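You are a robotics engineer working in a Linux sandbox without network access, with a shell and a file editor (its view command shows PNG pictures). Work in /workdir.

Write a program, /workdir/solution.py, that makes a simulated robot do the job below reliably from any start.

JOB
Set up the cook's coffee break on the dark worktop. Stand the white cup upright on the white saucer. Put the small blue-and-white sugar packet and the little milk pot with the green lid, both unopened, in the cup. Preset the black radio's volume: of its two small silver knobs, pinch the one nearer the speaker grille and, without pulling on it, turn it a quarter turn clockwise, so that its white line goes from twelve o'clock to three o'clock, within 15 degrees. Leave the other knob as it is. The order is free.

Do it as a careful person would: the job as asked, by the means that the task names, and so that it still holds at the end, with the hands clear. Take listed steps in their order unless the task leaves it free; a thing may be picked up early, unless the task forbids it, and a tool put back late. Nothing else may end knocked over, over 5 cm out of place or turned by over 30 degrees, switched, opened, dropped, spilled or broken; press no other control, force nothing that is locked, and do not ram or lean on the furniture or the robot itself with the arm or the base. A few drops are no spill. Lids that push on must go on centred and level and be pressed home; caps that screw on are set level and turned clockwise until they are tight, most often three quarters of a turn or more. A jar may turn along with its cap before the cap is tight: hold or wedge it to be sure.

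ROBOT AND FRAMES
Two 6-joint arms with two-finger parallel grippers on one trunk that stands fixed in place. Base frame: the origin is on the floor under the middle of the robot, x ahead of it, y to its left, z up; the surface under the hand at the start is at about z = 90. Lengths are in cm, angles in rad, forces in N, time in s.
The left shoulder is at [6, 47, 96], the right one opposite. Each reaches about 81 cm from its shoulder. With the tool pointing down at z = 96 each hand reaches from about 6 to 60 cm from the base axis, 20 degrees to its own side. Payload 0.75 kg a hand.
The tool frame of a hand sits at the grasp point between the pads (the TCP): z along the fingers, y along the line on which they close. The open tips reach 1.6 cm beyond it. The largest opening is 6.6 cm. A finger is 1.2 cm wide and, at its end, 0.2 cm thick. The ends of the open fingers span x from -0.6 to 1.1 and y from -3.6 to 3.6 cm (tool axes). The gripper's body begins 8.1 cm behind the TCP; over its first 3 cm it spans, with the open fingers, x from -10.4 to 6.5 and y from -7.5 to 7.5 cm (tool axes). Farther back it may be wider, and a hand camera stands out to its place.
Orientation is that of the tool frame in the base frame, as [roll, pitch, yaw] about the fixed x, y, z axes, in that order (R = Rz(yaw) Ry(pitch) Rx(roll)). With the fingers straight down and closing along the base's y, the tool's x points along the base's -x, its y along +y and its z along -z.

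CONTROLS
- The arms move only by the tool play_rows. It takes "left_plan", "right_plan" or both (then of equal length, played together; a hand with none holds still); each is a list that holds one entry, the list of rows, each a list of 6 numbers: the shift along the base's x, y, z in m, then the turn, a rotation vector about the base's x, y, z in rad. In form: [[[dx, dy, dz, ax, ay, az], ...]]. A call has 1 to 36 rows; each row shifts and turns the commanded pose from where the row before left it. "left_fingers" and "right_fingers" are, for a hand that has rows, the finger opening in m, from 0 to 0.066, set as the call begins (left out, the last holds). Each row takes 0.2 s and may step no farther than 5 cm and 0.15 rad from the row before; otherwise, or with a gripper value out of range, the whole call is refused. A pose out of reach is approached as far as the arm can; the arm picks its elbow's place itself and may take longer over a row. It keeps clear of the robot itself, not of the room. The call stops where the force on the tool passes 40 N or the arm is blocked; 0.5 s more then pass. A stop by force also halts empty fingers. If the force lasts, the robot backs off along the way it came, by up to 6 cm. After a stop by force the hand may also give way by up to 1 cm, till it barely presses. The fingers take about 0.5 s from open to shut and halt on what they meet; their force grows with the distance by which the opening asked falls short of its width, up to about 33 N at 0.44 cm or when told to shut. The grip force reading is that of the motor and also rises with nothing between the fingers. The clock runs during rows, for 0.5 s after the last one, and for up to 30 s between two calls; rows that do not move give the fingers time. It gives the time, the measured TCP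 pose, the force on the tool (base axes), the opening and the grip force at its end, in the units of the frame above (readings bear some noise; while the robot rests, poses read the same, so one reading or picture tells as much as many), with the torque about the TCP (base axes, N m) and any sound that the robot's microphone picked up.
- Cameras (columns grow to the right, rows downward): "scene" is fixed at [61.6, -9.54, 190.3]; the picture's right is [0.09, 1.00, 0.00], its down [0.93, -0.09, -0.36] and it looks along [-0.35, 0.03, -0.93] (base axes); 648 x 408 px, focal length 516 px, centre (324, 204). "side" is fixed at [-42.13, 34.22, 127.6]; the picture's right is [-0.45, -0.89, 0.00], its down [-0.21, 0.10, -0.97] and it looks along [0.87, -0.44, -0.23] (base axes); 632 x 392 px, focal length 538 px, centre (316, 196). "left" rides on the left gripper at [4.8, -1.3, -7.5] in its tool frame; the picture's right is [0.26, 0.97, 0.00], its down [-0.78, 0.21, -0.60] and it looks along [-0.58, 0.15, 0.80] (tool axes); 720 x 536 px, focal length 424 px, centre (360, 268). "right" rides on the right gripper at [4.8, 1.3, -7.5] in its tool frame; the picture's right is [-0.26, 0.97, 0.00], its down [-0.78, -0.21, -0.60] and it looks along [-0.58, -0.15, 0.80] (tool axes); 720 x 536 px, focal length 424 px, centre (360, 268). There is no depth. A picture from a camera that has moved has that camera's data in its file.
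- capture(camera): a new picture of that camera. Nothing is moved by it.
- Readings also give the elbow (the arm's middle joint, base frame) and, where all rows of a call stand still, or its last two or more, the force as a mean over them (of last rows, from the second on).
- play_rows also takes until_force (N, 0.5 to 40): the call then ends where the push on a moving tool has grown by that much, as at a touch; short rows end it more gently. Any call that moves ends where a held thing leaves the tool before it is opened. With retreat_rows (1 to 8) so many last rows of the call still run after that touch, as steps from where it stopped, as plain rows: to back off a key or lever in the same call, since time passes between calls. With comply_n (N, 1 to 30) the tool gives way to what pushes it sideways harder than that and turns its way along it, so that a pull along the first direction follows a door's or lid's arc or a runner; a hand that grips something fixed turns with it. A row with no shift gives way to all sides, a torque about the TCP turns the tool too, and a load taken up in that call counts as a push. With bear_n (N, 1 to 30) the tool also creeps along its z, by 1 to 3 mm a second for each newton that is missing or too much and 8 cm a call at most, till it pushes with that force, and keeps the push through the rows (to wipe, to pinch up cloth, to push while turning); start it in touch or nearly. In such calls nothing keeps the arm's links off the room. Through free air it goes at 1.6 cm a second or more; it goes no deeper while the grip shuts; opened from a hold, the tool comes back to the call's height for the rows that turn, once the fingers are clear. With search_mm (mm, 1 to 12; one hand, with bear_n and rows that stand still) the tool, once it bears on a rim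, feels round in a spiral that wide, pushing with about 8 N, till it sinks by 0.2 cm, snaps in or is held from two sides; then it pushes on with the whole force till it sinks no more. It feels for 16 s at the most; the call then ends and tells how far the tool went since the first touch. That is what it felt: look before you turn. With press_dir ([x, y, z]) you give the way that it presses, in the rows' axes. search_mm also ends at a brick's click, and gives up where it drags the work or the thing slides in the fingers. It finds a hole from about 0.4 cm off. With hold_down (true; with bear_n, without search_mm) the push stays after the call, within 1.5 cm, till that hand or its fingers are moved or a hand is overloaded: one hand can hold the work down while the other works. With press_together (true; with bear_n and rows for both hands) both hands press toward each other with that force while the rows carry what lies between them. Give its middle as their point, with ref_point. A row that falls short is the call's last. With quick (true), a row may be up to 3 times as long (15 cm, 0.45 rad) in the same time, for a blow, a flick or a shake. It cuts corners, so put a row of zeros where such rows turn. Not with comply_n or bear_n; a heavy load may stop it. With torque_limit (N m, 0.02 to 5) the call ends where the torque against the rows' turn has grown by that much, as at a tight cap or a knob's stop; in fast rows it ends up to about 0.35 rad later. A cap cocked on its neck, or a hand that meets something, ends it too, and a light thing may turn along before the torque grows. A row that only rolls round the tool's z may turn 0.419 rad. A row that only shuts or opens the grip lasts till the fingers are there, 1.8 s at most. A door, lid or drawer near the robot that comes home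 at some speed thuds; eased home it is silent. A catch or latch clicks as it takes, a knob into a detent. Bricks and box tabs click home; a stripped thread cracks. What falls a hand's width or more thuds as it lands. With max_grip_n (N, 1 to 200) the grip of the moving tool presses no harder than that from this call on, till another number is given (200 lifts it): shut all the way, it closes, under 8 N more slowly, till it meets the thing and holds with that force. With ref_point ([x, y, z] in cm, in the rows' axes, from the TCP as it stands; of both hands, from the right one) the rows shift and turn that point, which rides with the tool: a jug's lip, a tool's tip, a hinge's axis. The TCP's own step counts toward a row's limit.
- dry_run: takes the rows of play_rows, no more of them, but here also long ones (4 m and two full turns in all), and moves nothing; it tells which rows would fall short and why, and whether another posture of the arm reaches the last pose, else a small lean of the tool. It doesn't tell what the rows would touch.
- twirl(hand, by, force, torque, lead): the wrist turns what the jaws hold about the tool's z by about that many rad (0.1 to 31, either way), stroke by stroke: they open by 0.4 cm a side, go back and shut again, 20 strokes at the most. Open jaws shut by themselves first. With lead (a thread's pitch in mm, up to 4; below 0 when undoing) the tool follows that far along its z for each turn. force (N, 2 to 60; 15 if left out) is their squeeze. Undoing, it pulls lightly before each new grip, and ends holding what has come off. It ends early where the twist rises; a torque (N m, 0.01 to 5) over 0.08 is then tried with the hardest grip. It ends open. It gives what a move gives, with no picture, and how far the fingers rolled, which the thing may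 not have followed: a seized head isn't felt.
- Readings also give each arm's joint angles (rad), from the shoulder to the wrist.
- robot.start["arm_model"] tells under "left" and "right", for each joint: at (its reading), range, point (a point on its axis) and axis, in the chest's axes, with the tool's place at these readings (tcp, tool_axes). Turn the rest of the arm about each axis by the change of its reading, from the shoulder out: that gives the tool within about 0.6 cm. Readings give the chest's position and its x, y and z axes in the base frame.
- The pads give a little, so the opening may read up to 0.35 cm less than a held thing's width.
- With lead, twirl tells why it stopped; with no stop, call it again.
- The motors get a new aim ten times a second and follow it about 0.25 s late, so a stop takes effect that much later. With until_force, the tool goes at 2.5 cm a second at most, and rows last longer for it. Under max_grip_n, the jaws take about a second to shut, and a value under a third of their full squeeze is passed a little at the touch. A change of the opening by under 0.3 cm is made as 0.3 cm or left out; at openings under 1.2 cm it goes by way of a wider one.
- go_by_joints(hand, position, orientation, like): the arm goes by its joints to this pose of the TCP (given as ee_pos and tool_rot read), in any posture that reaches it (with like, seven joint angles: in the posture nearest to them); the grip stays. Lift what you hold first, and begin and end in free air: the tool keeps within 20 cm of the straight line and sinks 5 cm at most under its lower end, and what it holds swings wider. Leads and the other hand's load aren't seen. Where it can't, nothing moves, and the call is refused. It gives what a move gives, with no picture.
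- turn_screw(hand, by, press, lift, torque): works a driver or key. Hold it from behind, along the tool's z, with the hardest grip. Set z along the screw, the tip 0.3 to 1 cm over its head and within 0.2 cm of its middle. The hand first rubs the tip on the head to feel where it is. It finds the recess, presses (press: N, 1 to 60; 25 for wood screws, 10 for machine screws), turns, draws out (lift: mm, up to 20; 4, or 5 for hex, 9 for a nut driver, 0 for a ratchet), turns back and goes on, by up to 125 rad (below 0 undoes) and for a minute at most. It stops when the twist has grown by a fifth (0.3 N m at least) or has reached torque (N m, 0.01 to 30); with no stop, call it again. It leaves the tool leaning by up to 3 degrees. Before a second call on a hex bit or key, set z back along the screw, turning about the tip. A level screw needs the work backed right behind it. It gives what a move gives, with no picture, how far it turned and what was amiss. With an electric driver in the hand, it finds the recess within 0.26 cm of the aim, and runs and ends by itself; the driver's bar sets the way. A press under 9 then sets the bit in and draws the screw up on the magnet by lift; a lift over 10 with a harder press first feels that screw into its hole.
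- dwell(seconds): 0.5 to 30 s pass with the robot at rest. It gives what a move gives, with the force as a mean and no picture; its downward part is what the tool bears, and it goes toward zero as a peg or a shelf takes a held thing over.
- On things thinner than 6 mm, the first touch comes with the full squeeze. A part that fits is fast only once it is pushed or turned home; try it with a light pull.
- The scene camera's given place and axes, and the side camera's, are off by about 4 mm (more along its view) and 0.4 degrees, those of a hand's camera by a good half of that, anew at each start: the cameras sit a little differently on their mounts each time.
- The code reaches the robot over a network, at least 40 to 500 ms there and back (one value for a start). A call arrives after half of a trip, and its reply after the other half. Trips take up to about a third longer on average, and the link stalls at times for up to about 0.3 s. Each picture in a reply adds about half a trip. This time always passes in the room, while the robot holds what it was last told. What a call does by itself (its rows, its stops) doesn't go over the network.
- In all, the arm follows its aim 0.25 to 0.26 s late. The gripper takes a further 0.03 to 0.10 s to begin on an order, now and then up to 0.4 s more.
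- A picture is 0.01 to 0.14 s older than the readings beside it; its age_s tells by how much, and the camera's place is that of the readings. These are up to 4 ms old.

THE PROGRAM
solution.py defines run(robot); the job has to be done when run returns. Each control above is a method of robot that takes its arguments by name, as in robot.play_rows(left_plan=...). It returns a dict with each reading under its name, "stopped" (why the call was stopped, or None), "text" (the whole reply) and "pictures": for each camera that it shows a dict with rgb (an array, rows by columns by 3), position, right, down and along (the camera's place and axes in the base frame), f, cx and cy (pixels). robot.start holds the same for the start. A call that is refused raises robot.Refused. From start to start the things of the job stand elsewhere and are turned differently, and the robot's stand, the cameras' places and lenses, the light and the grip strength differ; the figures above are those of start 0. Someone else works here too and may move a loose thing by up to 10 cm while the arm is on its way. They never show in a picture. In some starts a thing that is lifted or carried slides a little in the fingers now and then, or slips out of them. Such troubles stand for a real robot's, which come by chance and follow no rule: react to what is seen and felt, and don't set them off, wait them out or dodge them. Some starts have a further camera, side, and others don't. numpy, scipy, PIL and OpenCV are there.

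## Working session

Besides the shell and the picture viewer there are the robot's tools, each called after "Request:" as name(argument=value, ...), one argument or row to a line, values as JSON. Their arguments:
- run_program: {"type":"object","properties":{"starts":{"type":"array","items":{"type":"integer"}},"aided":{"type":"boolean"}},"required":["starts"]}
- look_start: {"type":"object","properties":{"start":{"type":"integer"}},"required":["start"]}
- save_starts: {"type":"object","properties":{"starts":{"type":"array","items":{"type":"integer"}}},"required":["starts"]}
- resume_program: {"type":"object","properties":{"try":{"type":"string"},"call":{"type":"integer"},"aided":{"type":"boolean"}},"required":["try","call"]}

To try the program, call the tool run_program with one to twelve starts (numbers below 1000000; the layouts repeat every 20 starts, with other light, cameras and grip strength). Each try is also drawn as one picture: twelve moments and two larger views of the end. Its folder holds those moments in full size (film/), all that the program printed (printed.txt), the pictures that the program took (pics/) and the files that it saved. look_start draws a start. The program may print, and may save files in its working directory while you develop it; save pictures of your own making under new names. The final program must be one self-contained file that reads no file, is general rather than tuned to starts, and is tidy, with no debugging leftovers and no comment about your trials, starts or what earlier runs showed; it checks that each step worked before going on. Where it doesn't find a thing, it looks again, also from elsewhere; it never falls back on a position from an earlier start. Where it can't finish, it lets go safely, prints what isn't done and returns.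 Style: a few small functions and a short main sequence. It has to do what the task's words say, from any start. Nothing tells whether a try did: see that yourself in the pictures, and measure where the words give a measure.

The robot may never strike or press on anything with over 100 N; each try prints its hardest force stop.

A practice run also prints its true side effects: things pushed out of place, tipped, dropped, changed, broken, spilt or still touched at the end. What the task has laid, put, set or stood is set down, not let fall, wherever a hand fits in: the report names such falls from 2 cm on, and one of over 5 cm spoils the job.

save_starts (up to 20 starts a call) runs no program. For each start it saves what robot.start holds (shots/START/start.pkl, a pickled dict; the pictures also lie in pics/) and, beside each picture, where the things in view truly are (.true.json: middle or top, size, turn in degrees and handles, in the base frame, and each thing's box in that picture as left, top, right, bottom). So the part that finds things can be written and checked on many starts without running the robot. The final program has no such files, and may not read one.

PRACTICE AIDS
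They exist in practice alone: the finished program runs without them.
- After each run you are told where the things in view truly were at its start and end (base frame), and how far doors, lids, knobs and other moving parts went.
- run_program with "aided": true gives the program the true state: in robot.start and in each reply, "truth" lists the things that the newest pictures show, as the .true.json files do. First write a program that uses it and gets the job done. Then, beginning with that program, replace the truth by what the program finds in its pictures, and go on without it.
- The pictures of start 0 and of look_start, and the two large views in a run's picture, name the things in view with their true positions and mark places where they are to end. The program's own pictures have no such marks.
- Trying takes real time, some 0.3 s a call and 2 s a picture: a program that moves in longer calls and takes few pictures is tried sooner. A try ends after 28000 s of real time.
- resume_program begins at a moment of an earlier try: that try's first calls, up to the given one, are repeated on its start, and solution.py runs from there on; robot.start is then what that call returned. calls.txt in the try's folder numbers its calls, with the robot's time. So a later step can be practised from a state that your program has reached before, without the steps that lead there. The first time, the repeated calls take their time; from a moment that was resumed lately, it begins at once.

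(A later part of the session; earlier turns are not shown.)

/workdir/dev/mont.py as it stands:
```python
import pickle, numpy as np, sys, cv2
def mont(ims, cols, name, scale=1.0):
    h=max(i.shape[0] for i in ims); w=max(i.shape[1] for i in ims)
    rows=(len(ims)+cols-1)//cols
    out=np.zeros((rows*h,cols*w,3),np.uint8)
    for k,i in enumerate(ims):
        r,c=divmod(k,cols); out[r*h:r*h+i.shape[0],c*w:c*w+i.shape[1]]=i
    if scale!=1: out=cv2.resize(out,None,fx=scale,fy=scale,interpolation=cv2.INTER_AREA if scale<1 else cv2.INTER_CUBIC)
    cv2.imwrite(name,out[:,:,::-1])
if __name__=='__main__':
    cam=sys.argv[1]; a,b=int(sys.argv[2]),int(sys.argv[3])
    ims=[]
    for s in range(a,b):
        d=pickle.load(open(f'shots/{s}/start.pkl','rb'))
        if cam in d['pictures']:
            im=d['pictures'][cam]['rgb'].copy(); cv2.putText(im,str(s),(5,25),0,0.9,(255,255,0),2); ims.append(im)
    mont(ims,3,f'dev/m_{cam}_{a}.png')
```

View /workdir/dev/m_scene_0.png

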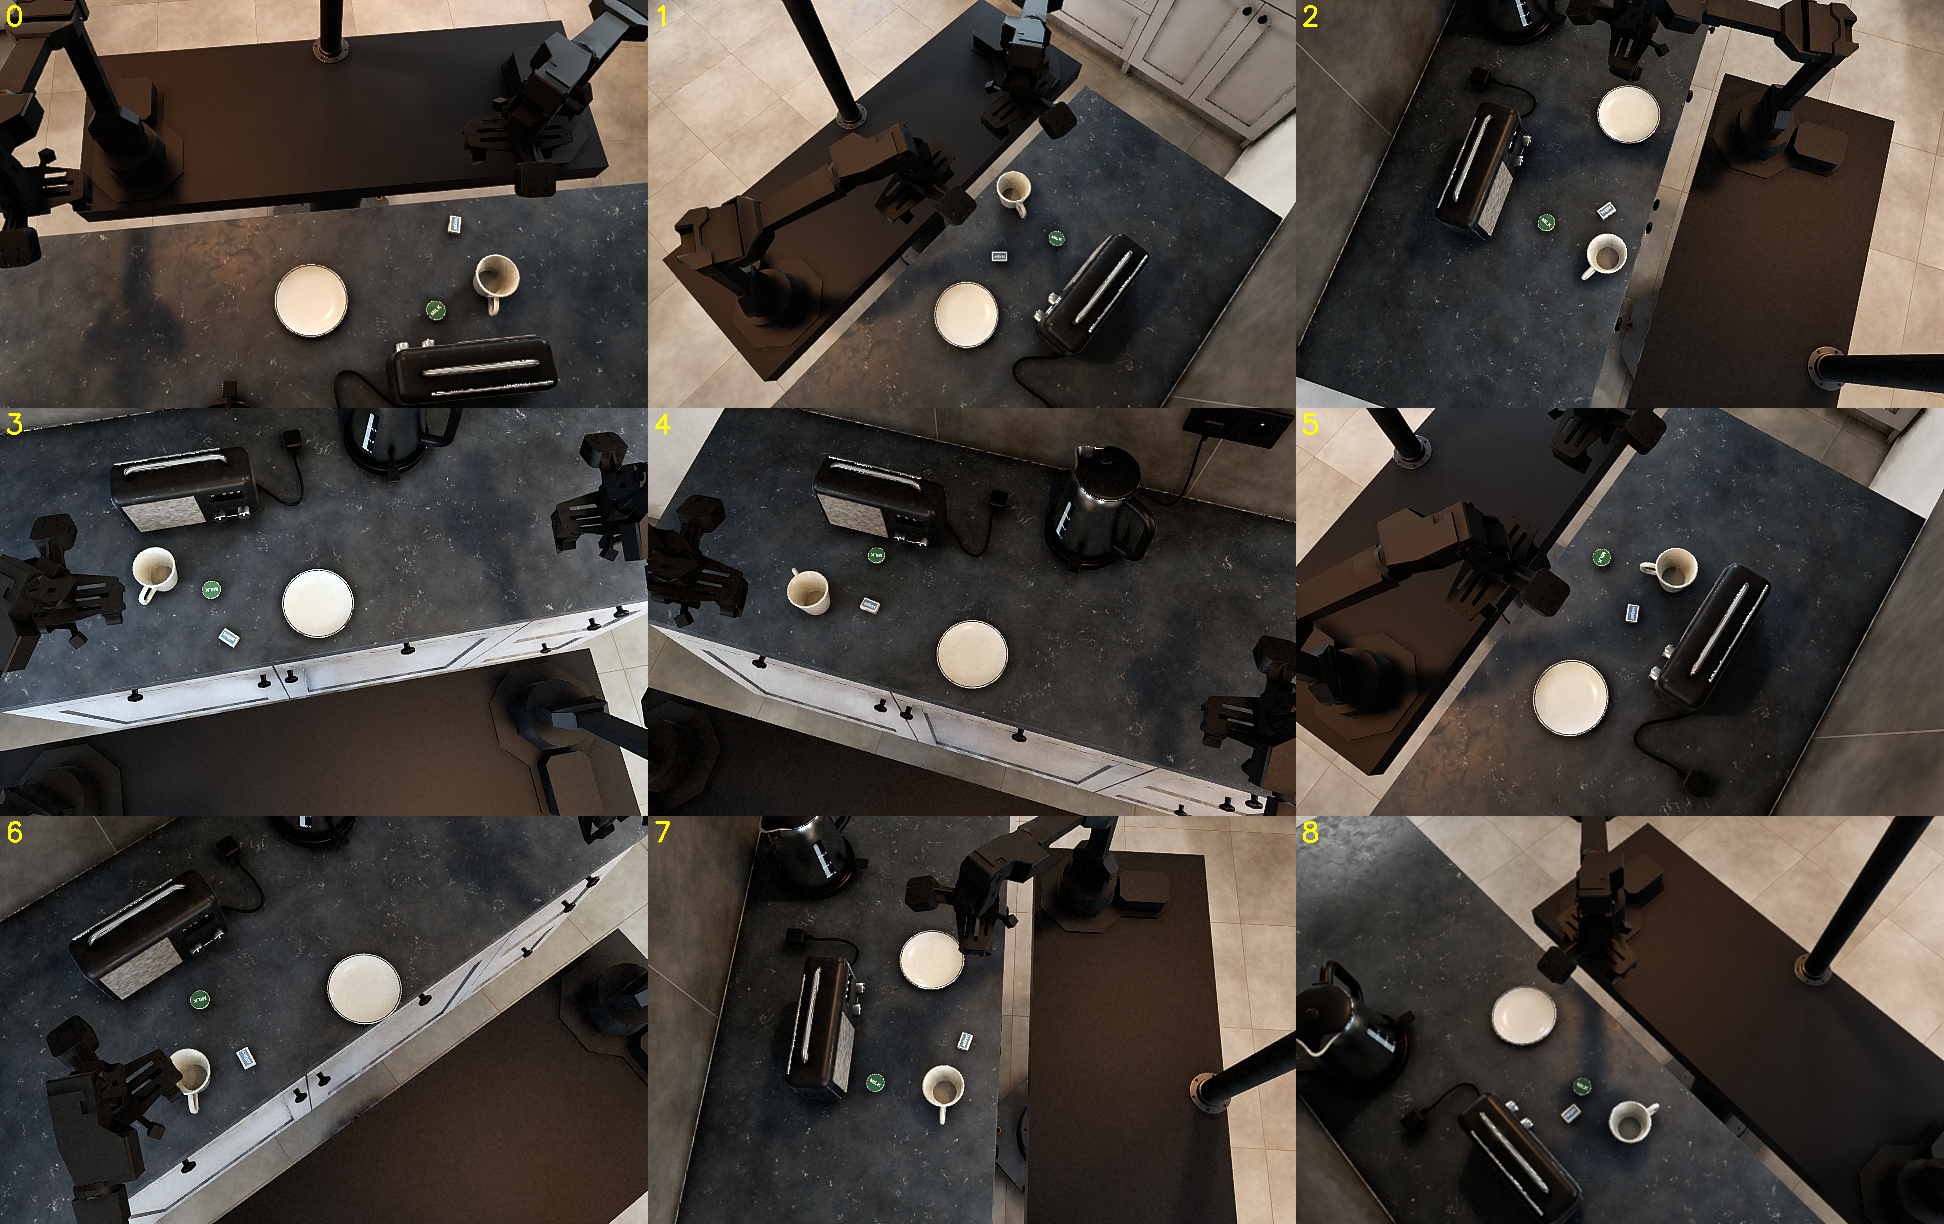

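View /workdir/dev/m_scene_9.png

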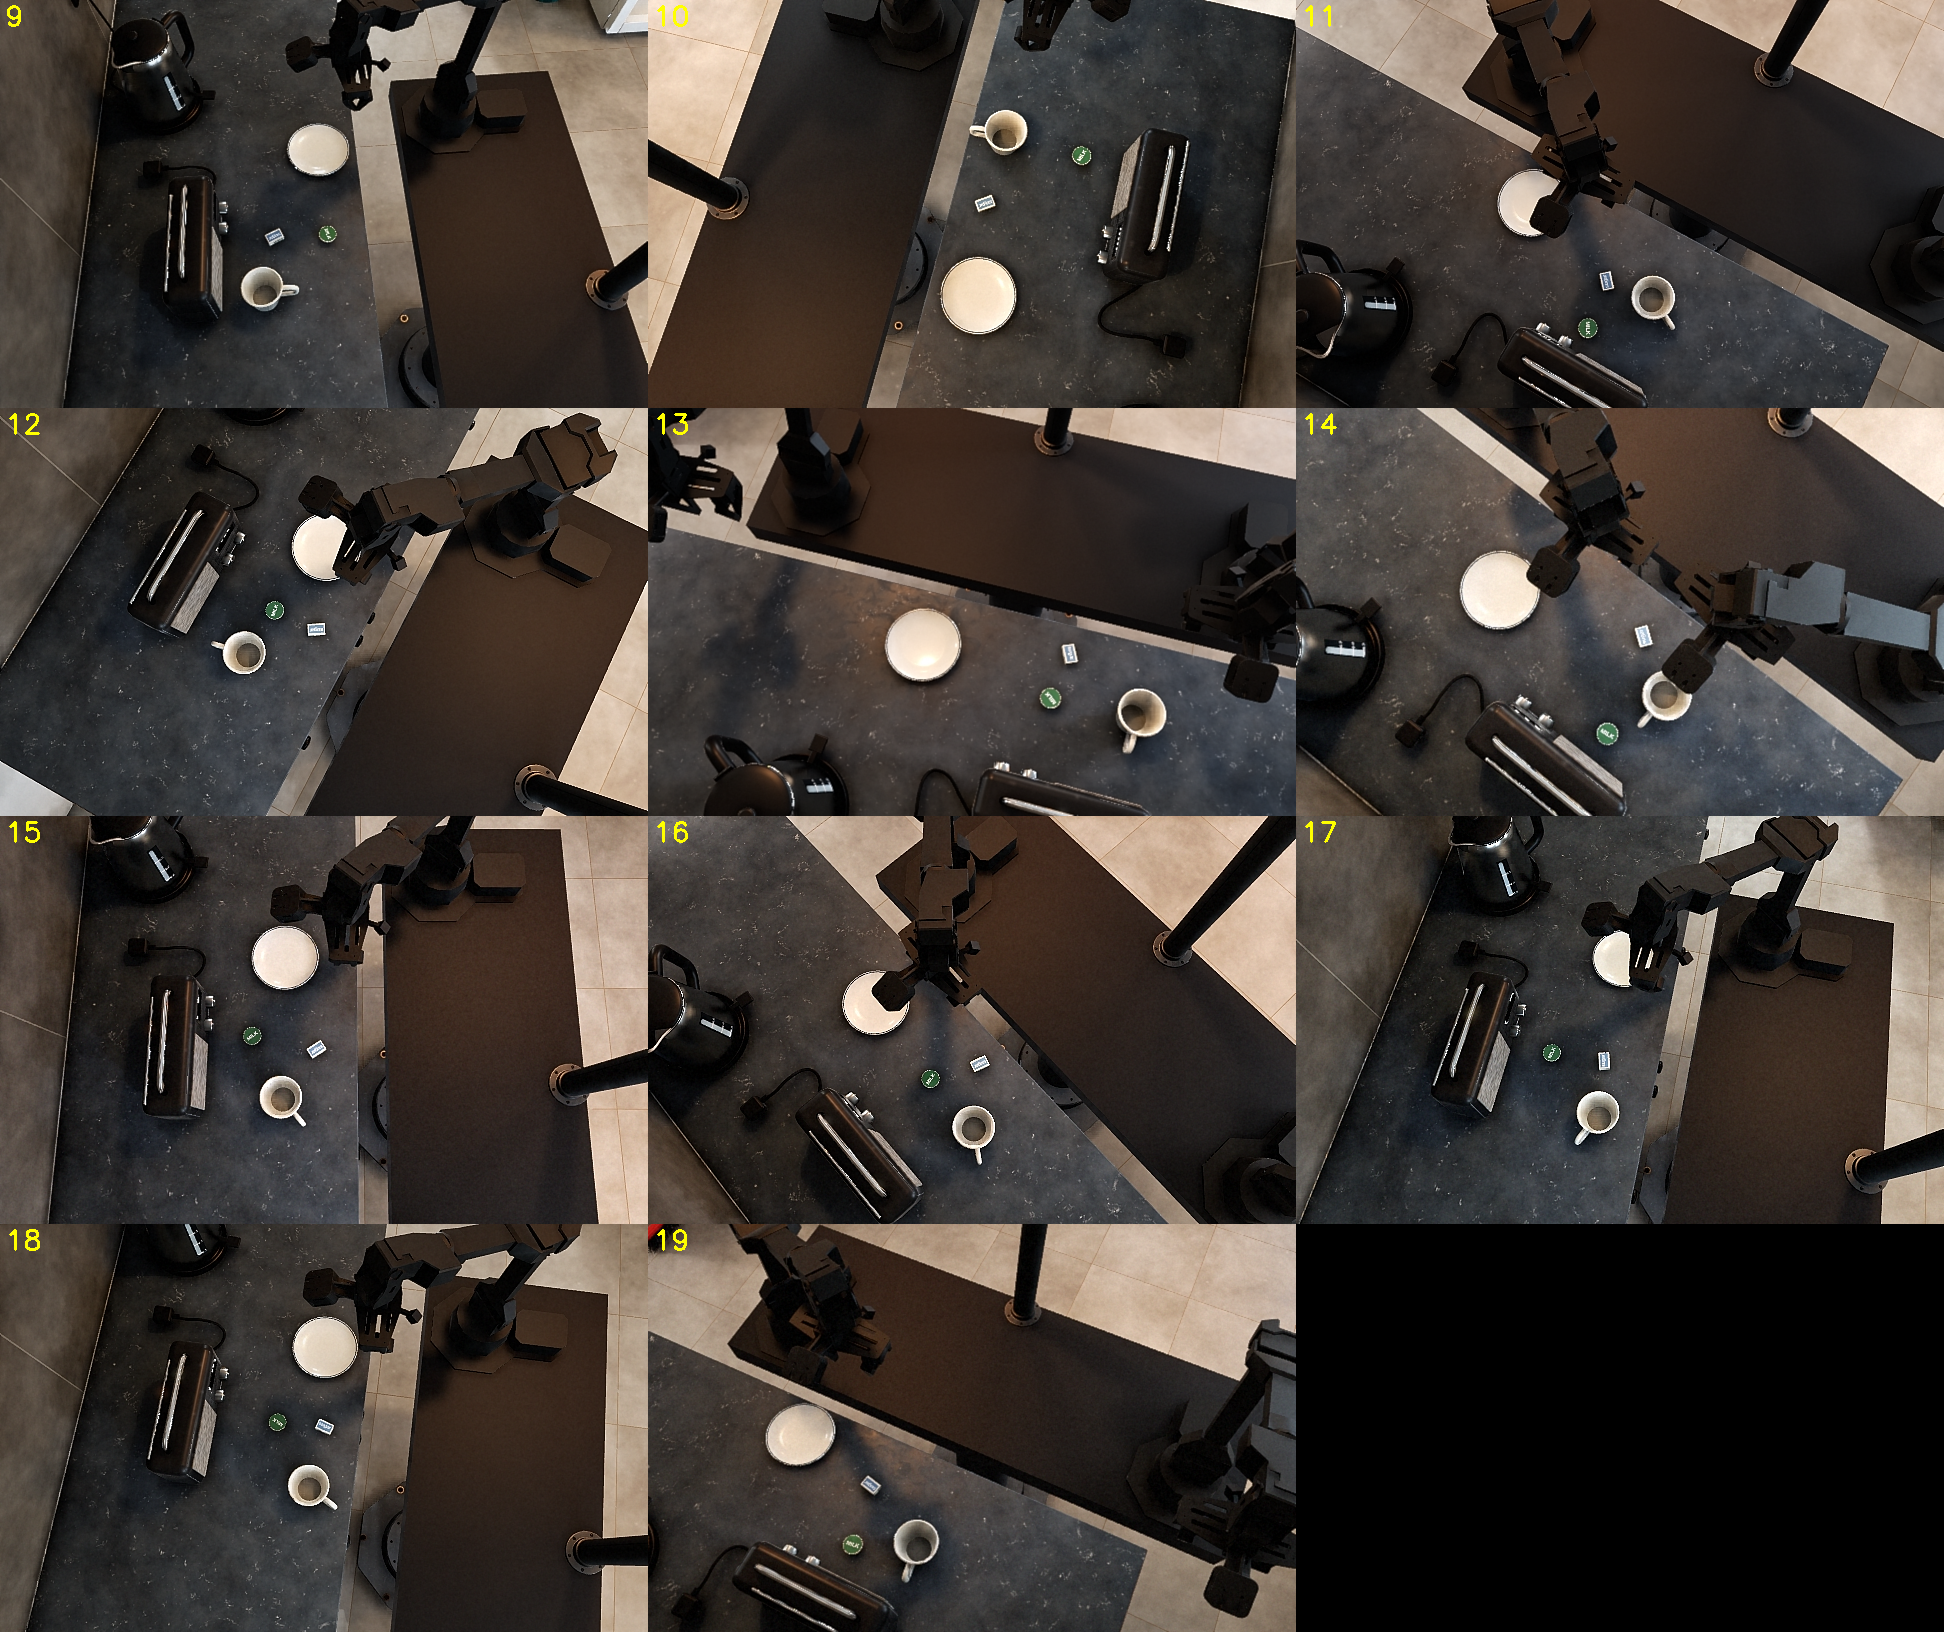

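```bash
cd /workdir; python3 - <<'E'
import sys; sys.path.insert(0,'dev')
from mont import *
ims=[]
for s,c in [(0,'left'),(1,'left'),(1,'right'),(3,'left'),(5,'right'),(14,'right')]:
    d=pickle.load(open(f'shots/{s}/start.pkl','rb')); ims.append(d['pictures'][c]['rgb'])
mont(ims,3,'dev/a.png',0.85)
ims=[]
for s in [0,1,2,3]:
    d=pickle.load(open(f'shots/{s}/start.pkl','rb')); ims.append(d['pictures']['side']['rgb'])
mont(ims,2,'dev/b.png',1.3)
for s in range(20):
    d=pickle.load(open(f'shots/{s}/start.pkl','rb'))
    print(s,[(c,p['rgb'].shape[:2],p['f']) for c,p in d['pictures'].items()], d['pictures']['side']['position'])
E
```

```text
0 [('scene', (408, 648), 516.5), ('right', (536, 720), 423.7), ('left', (536, 720), 423.7), ('side', (392, 632), 538.5)] [-42.13  34.22 127.6 ]
1 [('scene', (408, 648), 405.6), ('right', (536, 720), 423.7), ('left', (536, 720), 423.7), ('side', (392, 632), 482.9)] [ 50.66 -80.52 128.61]
2 [('scene', (408, 648), 560.5), ('right', (536, 720), 423.7), ('left', (536, 720), 423.7), ('side', (392, 632), 538.5)] [-49.86 -37.56 149.45]
3 [('scene', (408, 648), 540.5), ('right', (536, 720), 423.7), ('left', (536, 720), 423.7), ('side', (392, 632), 538.5)] [-34.    38.42 144.16]
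4 [('scene', (408, 648), 545.5), ('right', (536, 720), 423.7), ('left', (536, 720), 423.7), ('side', (392, 632), 493.7)] [ 51.82  79.06 133.49]
5 [('scene', (408, 648), 494.0), ('right', (536, 720), 423.7), ('left', (536, 720), 423.7), ('side', (392, 632), 463.9)] [ 38.67 -87.29 137.02]
6 [('scene', (408, 648), 560.5), ('right', (536, 720), 423.7), ('left', (536, 720), 423.7), ('side', (392, 632), 474.4)] [ 26.66  79.91 127.73]
7 [('scene', (408, 648), 560.5), ('right', (536, 720), 423.7), ('left', (536, 720), 423.7), ('side', (392, 632), 538.5)] [-34.56 -57.83 129.4 ]
8 [('scene', (408, 648), 560.5), ('right', (536, 720), 423.7), ('left', (536, 720), 423.7), ('side', (392, 632), 434.5)] [ 37.2  -92.17 135.53]
9 [('scene', (408, 648), 560.5), ('right', (536, 720), 423.7), ('left', (536, 720), 423.7), ('side', (392, 632), 426.5)] [ 49.91 -88.01 135.7 ]
10 [('scene', (408, 648), 560.5), ('right', (536, 720), 423.7), ('left', (536, 720), 423.7), ('side', (392, 632), 538.5)] [ 54.45 -85.35 134.68]
11 [('scene', (408, 648), 560.5), ('right', (536, 720), 423.7), ('left', (536, 720), 423.7), ('side', (392, 632), 423.7)] [ 42.58 -85.22 138.42]
12 [('scene', (408, 648), 560.5), ('right', (536, 720), 423.7), ('left', (536, 720), 423.7), ('side', (392, 632), 538.5)] [-28.07 -56.55 139.  ]
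13 [('scene', (408, 648), 549.9), ('right', (536, 720), 423.7), ('left', (536, 720), 423.7), ('side', (392, 632), 522.3)] [ 58.84 -82.65 142.35]
14 [('scene', (408, 648), 560.5), ('right', (536, 720), 423.7), ('left', (536, 720), 423.7), ('side', (392, 632), 538.5)] [  46.08 -119.67  136.35]
15 [('scene', (408, 648), 560.5), ('right', (536, 720), 423.7), ('left', (536, 720), 423.7), ('side', (392, 632), 538.5)] [-32.77 -56.26 137.83]
16 [('scene', (408, 648), 560.5), ('right', (536, 720), 423.7), ('left', (536, 720), 423.7), ('side', (392, 632), 434.4)] [ 30.26 -85.5  145.42]
17 [('scene', (408, 648), 560.5), ('right', (536, 720), 423.7), ('left', (536, 720), 423.7), ('side', (392, 632), 432.1)] [ 51.31 -86.53 132.07]
18 [('scene', (408, 648), 560.5), ('right', (536, 720), 423.7), ('left', (536, 720), 423.7), ('side', (392, 632), 538.5)] [-66.32 -64.93 152.47]
19 [('scene', (408, 648), 560.5), ('right', (536, 720), 423.7), ('left', (536, 720), 423.7), ('side', (392, 632), 415.0)] [ 53.01 -77.71 145.94]
```

View /workdir/dev/a.png

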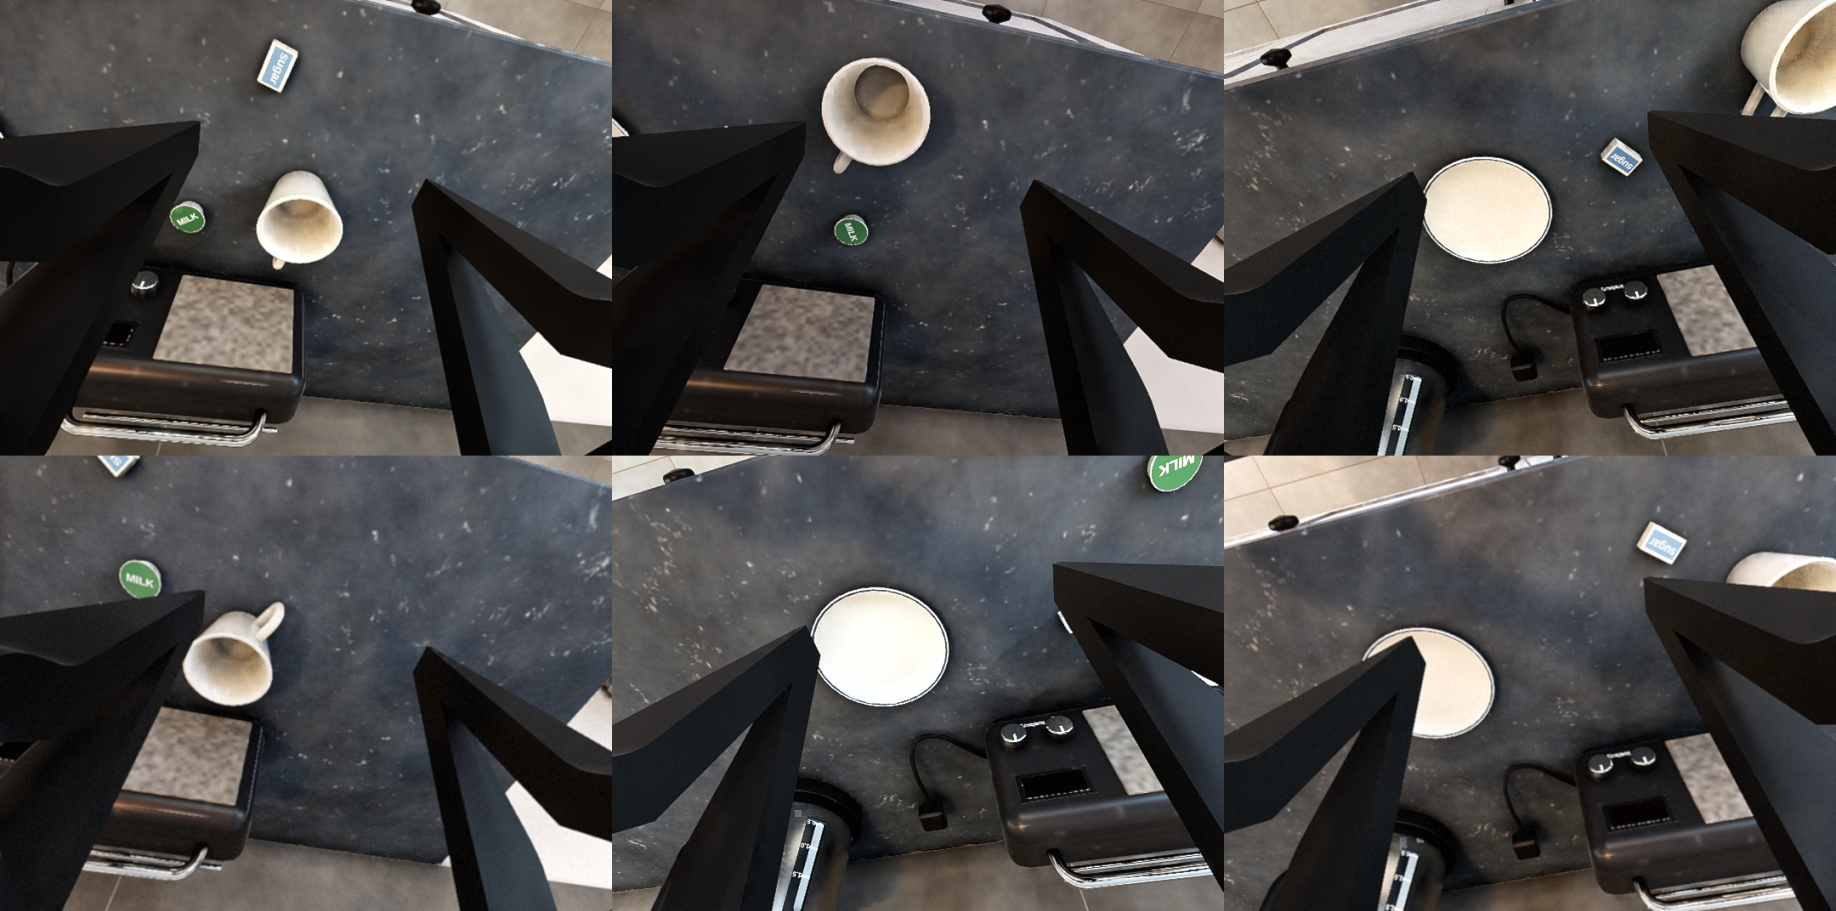

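View /workdir/dev/b.png

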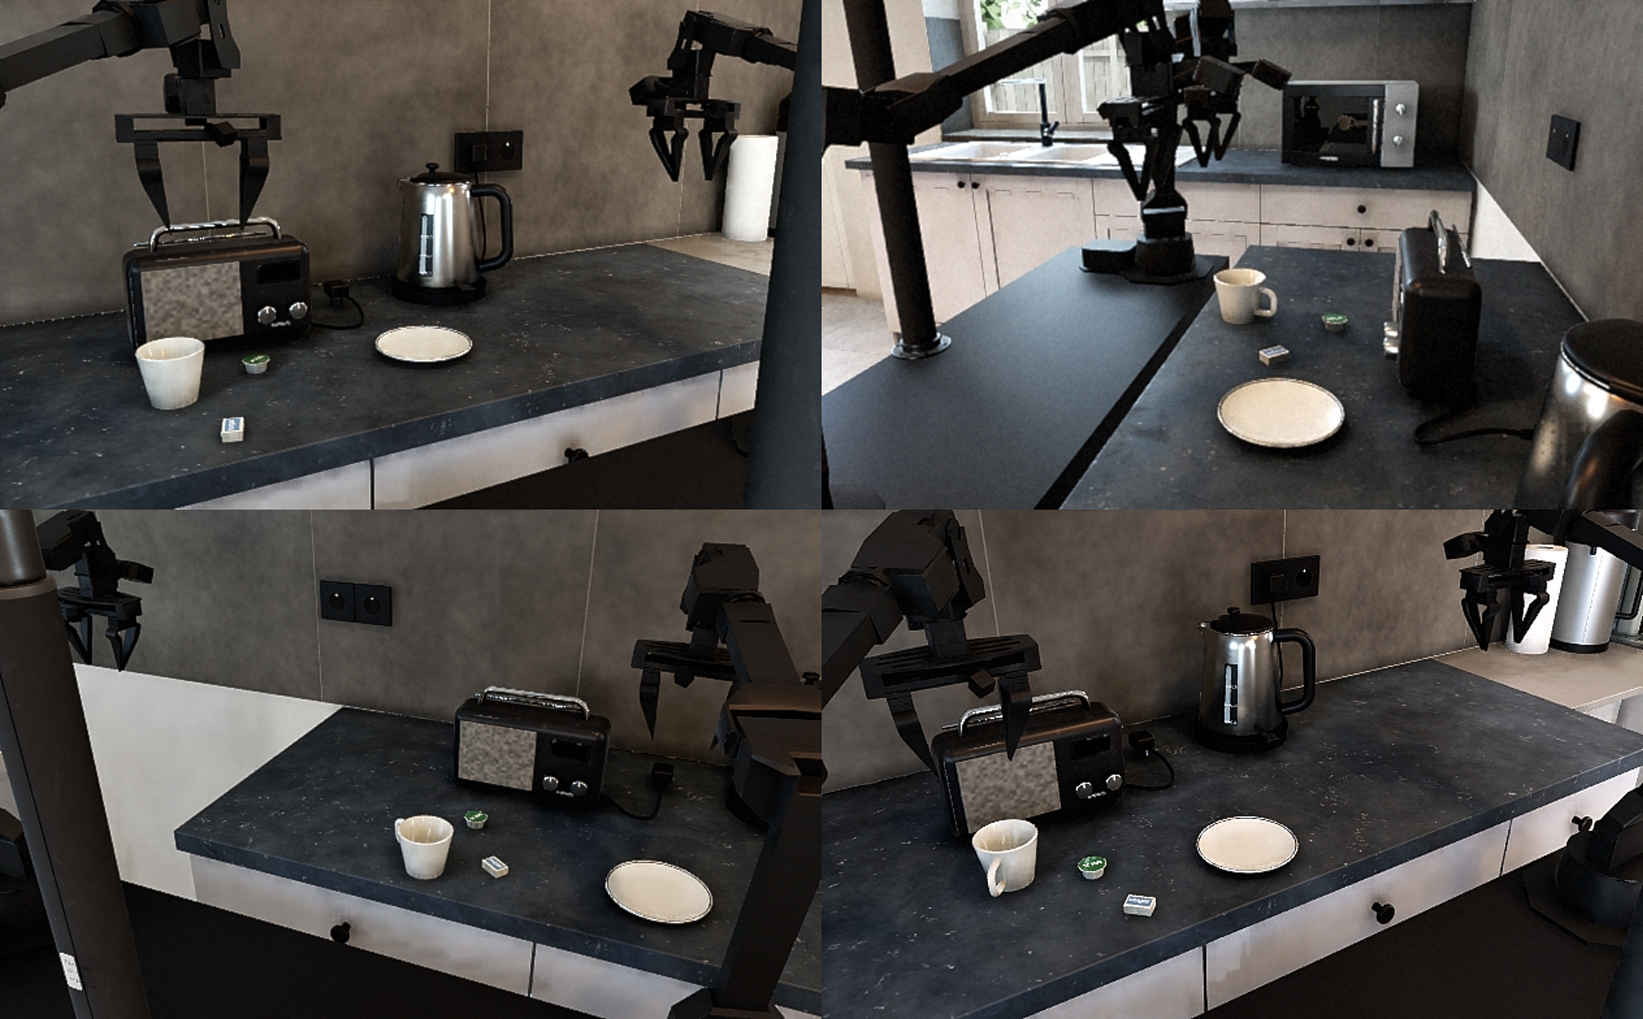

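```bash
cd /workdir; cat > dev/chk.py <<'E'
import pickle, json, numpy as np
def proj(p,X):
    d=np.asarray(X,float)-p['position']; z=d@p['along']
    return np.stack([p['cx']+p['f']*(d@p['right'])/z,p['cy']+p['f']*(d@p['down'])/z],-1)
for cam in ['scene','left','right']:
  for s in range(20):
    d=pickle.load(open(f'shots/{s}/start.pkl','rb')); p=d['pictures'][cam]
    H,W=p['rgb'].shape[:2]
    out=[]
    for t in json.load(open(f'shots/{s}/pics/000_{cam}.true.json'))['things']:
        if 'box' in t and any(k in t['name'] for k in('milk','sugar','volume','saucer')):
            b=t['box']
            if min(b[:2])<=0 or b[2]>=W-1 or b[3]>=H-1: continue
            e=np.array([(b[0]+b[2])/2,(b[1]+b[3])/2])-proj(p,t['centre'])
            out.append(f"{t['name'][:7]} {e.round(1)}")
    if out: print(cam,s,*out)
E
python3 dev/chk.py
```

```text
scene 0 saucer  [0.2 1.3] sugar c [-1.  1.] milk po [-0.2  0.1] radio v [-0.5 -2. ]
scene 1 saucer  [0.9 0.8] sugar c [ 1.4 -0. ] milk po [ 2.2 -0.8] radio v [1.3 0.5]
scene 2 saucer  [-2.8  1.1] sugar c [-2.9  1.3] milk po [-3.2  0.1] radio v [-2.3  0.9]
scene 3 saucer  [-0.4 -4.3] sugar c [-0.  -4.5] milk po [-0.9 -5.3] radio v [-0.2 -4.1]
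scene 4 saucer  [2.8 3.2] sugar c [2.7 3.4] milk po [2.4 2.6] radio v [3.3 3.4]
scene 5 saucer  [-2.4 -2. ] sugar c [-1.3 -2.4] milk po [-1.2 -4.1] radio v [-1.5 -2.1]
scene 6 saucer  [-0.7 -1.4] sugar c [-0.8 -1.5] milk po [-2.  -2.2] radio v [-1.1 -1.7]
scene 7 saucer  [-0.9 -0.1] sugar c [-0.5 -0.3] milk po [-0.8 -0.3] radio v [-0.4  0.6]
scene 8 saucer  [ 0.5 -3.2] sugar c [ 0.7 -3.3] milk po [ 0.6 -4.3] radio v [ 1.4 -4. ]
scene 9 saucer  [-0.2 -1.5] sugar c [ 0.5 -1. ] milk po [ 0.3 -2.5] radio v [ 0.3 -0.4]
scene 10 saucer  [ 2.5 -0.5] sugar c [ 2.5 -1. ] milk po [ 3.8 -1.2] radio v [ 2.4 -0.5]
scene 11 saucer  [-3.1 -3.5] sugar c [ 0.7 -2.3] milk po [ 0.1 -2. ] radio v [ 0.2 -2.4]
scene 12 saucer  [0.3 3.8] sugar c [0.2 3.8] milk po [0.1 3. ] radio v [-0.7  3.3]
scene 13 saucer  [0.5 1. ] sugar c [-0.   0.1] milk po [ 1.6 -0.7] radio v [ 1.  -1.3]
scene 14 saucer  [-2.9 -2. ] sugar c [-1.  -0.3] milk po [-1.6  0.4] radio v [-2.2 -0.6]
scene 15 saucer  [-0.3 -2.1] sugar c [-0.1 -1.4] milk po [-1.1 -2. ] radio v [-0.6 -1.4]
scene 16 saucer  [2.6 0.4] sugar c [3.2 0.5] milk po [2.9 0.1] radio v [2.6 0.5]
scene 17 saucer  [ 0.7 -1.5] sugar c [ 1.9 -1.2] milk po [ 1.4 -2.4] radio v [ 1.4 -1.1]
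scene 18 saucer  [1.1 0.7] sugar c [1.7 0.9] milk po [1.3 0.6] radio v [1.5 1.3]
scene 19 saucer  [ 0.3 -5.3] sugar c [ 0.3 -5.3] milk po [-0.7 -6.9] radio v [ 1.1 -8.1]
left 0 sugar c [ 4.9 -0.7] milk po [12.5  4.9] radio v [20.3  3.5]
left 1 milk po [14.2 11.3] radio v [36.8 20.5]
left 3 milk po [21.9 16.9]
left 4 milk po [ -1.6 -21.5]
left 5 milk po [14.  -8.5]
left 6 sugar c [20.3  2.7]
left 10 milk po [20.3 18.5]
left 13 milk po [25.9 23.2]
left 14 sugar c [-6.4 11.8] milk po [ 2.2 12.3] radio v [ 5.3 16.1]
right 1 saucer  [-28.1  -9.4] sugar c [-32.   -4.3] radio v [-34.   -9.8]
right 5 saucer  [-7.  -7.7] sugar c [-23.3   9.4] radio v [-6.3 -0.7]
right 7 saucer  [ 12.2 -19.7] radio v [ 16.7 -16.7]
right 8 saucer  [-10.7 -12.9] sugar c [-10.8   2. ] milk po [-8.5  3.6] radio v [-14.1  -0.7]
right 9 saucer  [ 9.7 -5.1] milk po [22.5 15.6]
right 11 saucer  [-11.4 -18.4] sugar c [-14.9  -5.5] milk po [-7.4 -2.4] radio v [-10.2  -5.4]
right 12 saucer  [  7.4 -16. ] milk po [ 14.9 -32.7] radio v [ 17.6 -17.8]
right 14 saucer  [-18.2  16.1] sugar c [-26.5  30.9] radio v [-21.7  18.4]
right 15 saucer  [-10.    2.9] sugar c [-27.6  -7.8] radio v [-1.4 -9.7]
right 16 saucer  [-7.4 -2.3] milk po [-4.8  1.7] radio v [-2.7 -3.2]
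right 17 saucer  [-18.3  22.7] sugar c [-30.   11.7] milk po [-31.8  16.6] radio v [-9.8  3. ]
right 18 saucer  [-8.8 11.7] sugar c [-14.2  19. ] milk po [-18.6  19.5] radio v [-8.5 13.8]
right 19 saucer  [ -7.2 -12.7] sugar c [-4.2 -7.3] milk po [-3.3 -5.8] radio v [-4.5 -8.6]
```

```bash
cd /workdir
cat > solution.py <<'E'
import numpy as np, pickle
from scipy.spatial.transform import Rotation as Rot
LOG=[]
def pose(r,h): return np.array(r[h+'_ee_pos']), Rot.from_euler('xyz',r[h+'_tool_rot']).as_matrix()
def tool(yaw=0,tilt=0):
    return Rot.from_euler('z',yaw,degrees=True).as_matrix()@Rot.from_euler('y',-tilt,degrees=True).as_matrix()@np.diag([-1.,1,-1])
def run(robot):
    r=robot.start
    print(type(robot), [k for k in r])
    h='left'
    cmd=list(pose(r,h))
    def show(r,tag):
        p,R=pose(r,h)
        print(tag,'t',r['clock'],'err',(p-cmd[0]).round(2),np.degrees(Rot.from_matrix(R@cmd[1].T).as_rotvec()).round(2),'F',r[h+'_contact_force'],'w',r[h+'_grip_width'],r[h+'_gripper_force'],r['stopped'],list(r.get('pictures',{})))
    def go(p,R,step=2.0,**kw):
        d=np.array(p,float)-cmd[0]; w=Rot.from_matrix(R@cmd[1].T).as_rotvec()
        n=int(max(1,np.ceil(np.linalg.norm(d)/step),np.ceil(np.linalg.norm(w)/0.1)))
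        rows=[list(d/n/100)+list(w/n)]*n
        r=robot.play_rows(**{h+'_plan':[rows]},**kw)
        cmd[0]=np.array(p,float); cmd[1]=R
        show(r,f'go{np.round(p,1)}'); return r
    def snap(cams=('left',)):
        for c in cams:
            r=robot.capture(camera=c); LOG.append(r)
        show(r,'  cap')
    p0,R0=cmd
    r=go(p0,R0); print(r['text'])
    for i in range(3): go(p0,R0)
    snap()
    for d in [(0.2,0,0),(0.4,0,0),(0.6,0,0),(0.8,0,0),(0.6,0,0),(0.4,0,0),(0.2,0,0),(0,0,0),(0,0.3,0),(0,0.6,0),(0,0.9,0),(0,0.6,0),(0,0.3,0),(0,0,0),(0,0,0.3),(0,0,0.6),(0,0,0.9),(0,0,0.6),(0,0,0.3),(0,0,0)]:
        go(p0+d,R0)
    for p,yaw,tilt in [((35,20,112),0,0),((35,20,112),-40,0),((35,20,112),30,0),((40,15,108),-40,20),((35,5,110),-50,30),((40,0,105),-50,35),((30,25,120),0,-20),((30,25,104),0,0)]:
        go(p,tool(yaw,tilt)); snap()
    r=robot.dwell(seconds=2); show(r,'dwell')
    for w in [0.05,0.036,0.022,0.0]:
        go(cmd[0],cmd[1],left_fingers=w); go(cmd[0],cmd[1]); snap(('left','side'))
    print(robot.dry_run(left_plan=[[[0.3,-0.3,0,0,0,0]]]))
    pickle.dump(LOG,open('log.pkl','wb'))
E
```

```text
(no output)
```

Request:
run_program(
  starts=[0],
  aided=true,
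)

```text
start 0: the program crashed; ended at 4 s after 5 calls; force stops 0; side effects: none; picture: runs/002_start0/film.png
truly, at the start (base frame, cm): coffee cup middle [44.5, 24.3, 93.3], turned -11.0 degrees; saucer by the waffle iron middle [43.2, -10.3, 90.9], turned 46.0 degrees; sugar cube pack middle [30.6, 20.2, 90.6], turned -15.0 degrees; milk portion middle [47.5, 13.2, 90.8], turned 127.0 degrees; radio volume knob middle [54.1, 9.8, 95.6], turned to 0.0 degrees (shut 0.0, open 270.0); radio middle [59.2, 15.0, 99.6], turned -90.0 degrees; radio tuning knob middle [54.1, 5.1, 95.6], turned to 0.0 degrees (shut 0.0, open 270.0); kettle switch middle [57.9, -26.0, 93.8], turned to 0.0 degrees (shut 0.0, open 14.0); kettle lid middle [68.9, -27.3, 111.5], turned to -0.0 degrees (shut 0.0, open 82.0); far cupboard left drawer middle [46.0, 34.5, 76.4], slid to 0.0 (shut 0.0, open 39.0)
truly, at the end (base frame, cm): coffee cup middle [44.5, 24.3, 93.3], turned -11.0 degrees; saucer by the waffle iron middle [43.2, -10.3, 90.9], turned 46.0 degrees; sugar cube pack middle [30.6, 20.2, 90.6], turned -15.0 degrees; milk portion middle [47.5, 13.2, 90.8], turned 127.0 degrees; radio volume knob middle [54.1, 9.8, 95.6], turned to 0.0 degrees (shut 0.0, open 270.0); radio middle [59.2, 15.0, 99.6], turned -90.0 degrees; radio tuning knob middle [54.1, 5.1, 95.6], turned to 0.0 degrees (shut 0.0, open 270.0); kettle switch middle [57.9, -26.0, 93.8], turned to 0.0 degrees (shut 0.0, open 14.0); kettle lid middle [68.9, -27.3, 111.5], turned to -0.0 degrees (shut 0.0, open 82.0); far cupboard left drawer middle [46.0, 34.5, 76.4], slid to 0.0 (shut 0.0, open 39.0)
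truly, parts that move: radio volume knob turns from 0 (shut) to 270 (open) degrees: 0 at the start, 0 to 0 on the way, 0 at the end; radio tuning knob turns from 0 (shut) to 270 (open) degrees: 0 at the start, 0 to 0 on the way, 0 at the end; kettle switch turns from 0 (shut) to 14 (open) degrees: 0 at the start, 0 to 0 on the way, 0 at the end; kettle lid turns from 0 (shut) to 82 (open) degrees: -0 at the start, -0 to -0 on the way, -0 at the end; far cupboard left drawer slides from 0 (shut) to 390 (open) mm: 0 at the start, 0 to 0 on the way, 0 at the end
<class '__main__.Robot'> ['stopped', 'text', 'clock', 'left_ee_pos', 'left_tool_rot', 'left_contact_force', 'left_wrist_torque', 'left_grip_width', 'left_gripper_force', 'left_joint angles', 'left_elbow', 'right_ee_pos', 'right_tool_rot', 'right_contact_force', 'right_wrist_torque', 'right_grip_width', 'right_gripper_force', 'right_joint angles', 'right_elbow', 'chest position', 'chest axes', 'truth', 'pictures', 'arm_model']
go[ 27.8  22.  115.4] t 0.8 err [0.   0.   0.01] [0. 0. 0.] F [-2.6, 2.1, -4.7] w 6.6 0.1 None []
clock: 0.8
left_ee_pos: [27.78, 22.03, 115.37]
left_tool_rot: [3.133, -0.007, 3.14]
left_contact_force: [-2.6, 2.1, -4.7]
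left_mean force: [-2.66, 2.93, -3.85]
left_wrist_torque: [-0.2, -0.23, -0.03]
left_grip_width: 6.6
left_gripper_force: 0.1
left_joint angles: [0.853, -0.038, 0.0, 1.3, 0.0, 1.892, 0.852]
left_elbow: [9.09, 43.41, 126.2]
right_ee_pos: [30.01, -47.01, 115.82]
right_tool_rot: [-3.14, -0.007, -3.14]
right_contact_force: [-0.9, 0.4, -2.0]
right_mean force: [-0.79, -0.77, -1.84]
right_wrist_torque: [0.05, -0.3, 0.01]
right_grip_width: 6.6
right_gripper_force: 0.1
right_joint angles: [0.0, -0.335, 0.0, 1.585, -0.002, 1.902, -0.003]
right_elbow: [1.7, -47.0, 126.32]
left joints allow a turn about the tool's z of: [3.84, -2.094]
chest position: [-0.01, -0.01, 95.99]
chest axes: [[1.0, 0.0, 0.0], [0.0, 1.0, 0.0], [0.0, 0.0, 1.0]]
go[ 27.8  22.  115.4] t 1.7 err [0.   0.   0.01] [0. 0. 0.] F [-1.5, 3.7, -5.1] w 6.6 0.0 None []
go[ 27.8  22.  115.4] t 2.5 err [0.   0.   0.02] [0. 0. 0.] F [-2.6, 2.7, -3.8] w 6.6 0.2 None []
go[ 27.8  22.  115.4] t 3.4 err [0.   0.   0.02] [0. 0. 0.] F [-1.8, 2.0, -3.5] w 6.6 0.0 None []
Traceback (most recent call last):
  File "solution.py", line 29, in run
    snap()
    ~~~~^^
  File "solution.py", line 25, in snap
    show(r,'  cap')
    ~~~~^^^^^^^^^^^
  File "solution.py", line 13, in show
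    p,R=pose(r,h)
        ~~~~^^^^^
  File "solution.py", line 4, in pose
    def pose(r,h): return np.array(r[h+'_ee_pos']), Rot.from_euler('xyz',r[h+'_tool_rot']).as_matrix()
                                   ~^^^^^^^^^^^^^
KeyError: 'left_ee_pos'
```

```bash
cd /workdir; python3 - <<'E'
s=open('solution.py').read()
s=s.replace("""            r=robot.capture(camera=c); LOG.append(r)
        show(r,'  cap')""","""            r=robot.capture(camera=c); r['last']=last[0]; LOG.append(r)
        if len(LOG)<2: print(list(r), r['text'])""")
s=s.replace("show(r,f'go{np.round(p,1)}'); return r","show(r,f'go{np.round(p,1)}'); last[0]=r; return r")
s=s.replace("    h='left'\n","    h='left'; last=[r]\n")
open('solution.py','w').write(s)
E
```

```text
(no output)
```

Request:
run_program(
  starts=[0],
  aided=true,
)

```text
start 0: the program ran to its end; ended at 55 s after 59 calls; force stops 0; side effects: none; picture: runs/003_start0/film.png
truly, at the start (base frame, cm): coffee cup middle [44.5, 24.3, 93.3], turned -11.0 degrees; saucer by the waffle iron middle [43.2, -10.3, 90.9], turned 46.0 degrees; sugar cube pack middle [30.6, 20.2, 90.6], turned -15.0 degrees; milk portion middle [47.5, 13.2, 90.8], turned 127.0 degrees; radio volume knob middle [54.1, 9.8, 95.6], turned to 0.0 degrees (shut 0.0, open 270.0); radio middle [59.2, 15.0, 99.6], turned -90.0 degrees; radio tuning knob middle [54.1, 5.1, 95.6], turned to 0.0 degrees (shut 0.0, open 270.0); kettle switch middle [57.9, -26.0, 93.8], turned to 0.0 degrees (shut 0.0, open 14.0); kettle lid middle [68.9, -27.3, 111.5], turned to -0.0 degrees (shut 0.0, open 82.0); far cupboard left drawer middle [46.0, 34.5, 76.4], slid to 0.0 (shut 0.0, open 39.0)
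truly, at the end (base frame, cm): coffee cup middle [44.5, 24.3, 93.3], turned -11.0 degrees; saucer by the waffle iron middle [43.2, -10.3, 90.9], turned 46.0 degrees; sugar cube pack middle [30.6, 20.2, 90.6], turned -15.0 degrees; milk portion middle [47.5, 13.2, 90.8], turned 127.0 degrees; radio volume knob middle [54.1, 9.8, 95.6], turned to 0.0 degrees (shut 0.0, open 270.0); radio middle [59.2, 15.0, 99.6], turned -90.0 degrees; radio tuning knob middle [54.1, 5.1, 95.6], turned to 0.0 degrees (shut 0.0, open 270.0); far cupboard left drawer middle [46.0, 34.5, 76.4], slid to 0.0 (shut 0.0, open 39.0); radio cord middle [61.3, -2.4, 91.3]; kettle switch middle [57.9, -26.0, 93.8], turned to 0.0 degrees (shut 0.0, open 14.0); kettle lid middle [68.9, -27.3, 111.5], turned to -0.0 degrees (shut 0.0, open 82.0)
truly, parts that move: radio volume knob turns from 0 (shut) to 270 (open) degrees: 0 at the start, 0 to 0 on the way, 0 at the end; radio tuning knob turns from 0 (shut) to 270 (open) degrees: 0 at the start, 0 to 0 on the way, 0 at the end; kettle switch turns from 0 (shut) to 14 (open) degrees: 0 at the start, 0 to 0 on the way, 0 at the end; kettle lid turns from 0 (shut) to 82 (open) degrees: -0 at the start, -0 to -0 on the way, -0 at the end; far cupboard left drawer slides from 0 (shut) to 390 (open) mm: 0 at the start, 0 to 0 on the way, 0 at the end; far cupboard right drawer slides from 0 (shut) to 390 (open) mm: 0 at the start, 0 to 0 on the way, 0 at the end
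-0.41 -5.72 -6.28] F [5.3, -4.5, -0.7] w 2.2 0.1 None []
go[ 30.  25. 104.] t 53.2 err [ 1.18 -2.91 -2.5 ] [-0.52 -5.77 -6.28] F [9.2, -9.9, 4.0] w 0.0 25.6 None []
go[ 30.  25. 104.] t 54.0 err [ 1.18 -2.9  -2.51] [-0.52 -5.77 -6.28] F [8.2, -9.2, 1.4] w 0.0 25.3 None []
{'stopped': None, 'text': 'left hand would fall short: row 1 (row 1: the arm is stretched; short by 20.8 cm and 0.0 rad; no clear posture reaches the last pose from here)', 'left hand would fall short': 'row 1 (row 1: the arm is stretched; short by 20.8 cm and 0.0 rad; no clear posture reaches the last pose from here)', 'truth': [{'name': 'coffee cup', 'centre': [44.5, 24.3, 93.3], 'size': [11.1, 8.0, 6.7], 'yaw': -11.0, 'tilt': 0, 'foot_top_z': [90.0, 96.7]}, {'name': 'saucer by the waffle iron', 'centre': [43.2, -10.3, 90.9], 'size': [14.0, 14.0, 1.8], 'yaw': 46.0, 'tilt': 0, 'foot_top_z': [90.0, 91.8]}, {'name': 'sugar cube pack', 'centre': [30.6, 20.2, 90.6], 'size': [3.4, 2.2, 1.2], 'yaw': -15.0, 'tilt': 0, 'foot_top_z': [90.0, 91.2]}, {'name': 'milk portion', 'centre': [47.5, 13.2, 90.8], 'size': [3.6, 3.6, 1.6], 'yaw': 127.0, 'tilt': 0, 'foot_top_z': [90.0, 91.6]}, {'name': 'radio volume knob', 'centre': [54.1, 9.8, 95.6], 'handles': [[53.9, 9.8, 95.6]], 'moves': 'turns', 'axis': [1.0, 0.0, 0.0], 'pivot': [54.9, 9.8, 95.6], 'now': 0.0, 'shut_open': [0.0, 270.0]}, {'name': 'radio', 'centre': [59.2, 15.0, 99.6], 'size': [26.0, 8.6, 19.2], 'yaw': -90.0, 'tilt': 0, 'foot_top_z': [90.0, 109.2], 'handles': [[59.2, 15.0, 108.4]]}, {'name': 'radio tuning knob', 'centre': [54.1, 5.1, 95.6], 'handles': [[53.9, 5.1, 95.6]], 'moves': 'turns', 'axis': [1.0, 0.0, 0.0], 'pivot': [54.9, 5.1, 95.6], 'now': 0.0, 'shut_open': [0.0, 270.0]}, {'name': 'far cupboard left drawer', 'centre': [46.0, 34.5, 76.4], 'handles':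 [[24.3, 34.5, 78.6]], 'moves': 'slides', 'axis': [-1.0, 0.0, 0.0], 'now': 0.0, 'shut_open': [0.0, 39.0]}, {'name': 'radio cord', 'centre': [61.3, -2.4, 91.3], 'corners': [[67.0, -7.0, 93.3], [63.7, 7.0, 92.0], [63.7, 7.0, 92.0], [57.6, -6.8, 90.9]], 'top_z': 93.3}, {'name': 'kettle switch', 'centre': [57.9, -26.0, 93.8], 'handles': [[57.4, -26.0, 94.2]], 'moves': 'turns', 'axis': [-0.09, -1.0, 0.0], 'pivot': [61.8, -26.4, 93.8], 'now': 0.0, 'shut_open': [0.0, 14.0]}, {'name': 'kettle lid', 'centre': [68.9, -27.3, 111.5], 'handles': [[69.8, -26.0, 113.8]], 'moves': 'turns', 'axis': [0.82, -0.57, 0.0], 'pivot': [65.5, -32.1, 111.5], 'now': -0.0, 'shut_open': [0.0, 82.0]}], 'pictures': {}}
```

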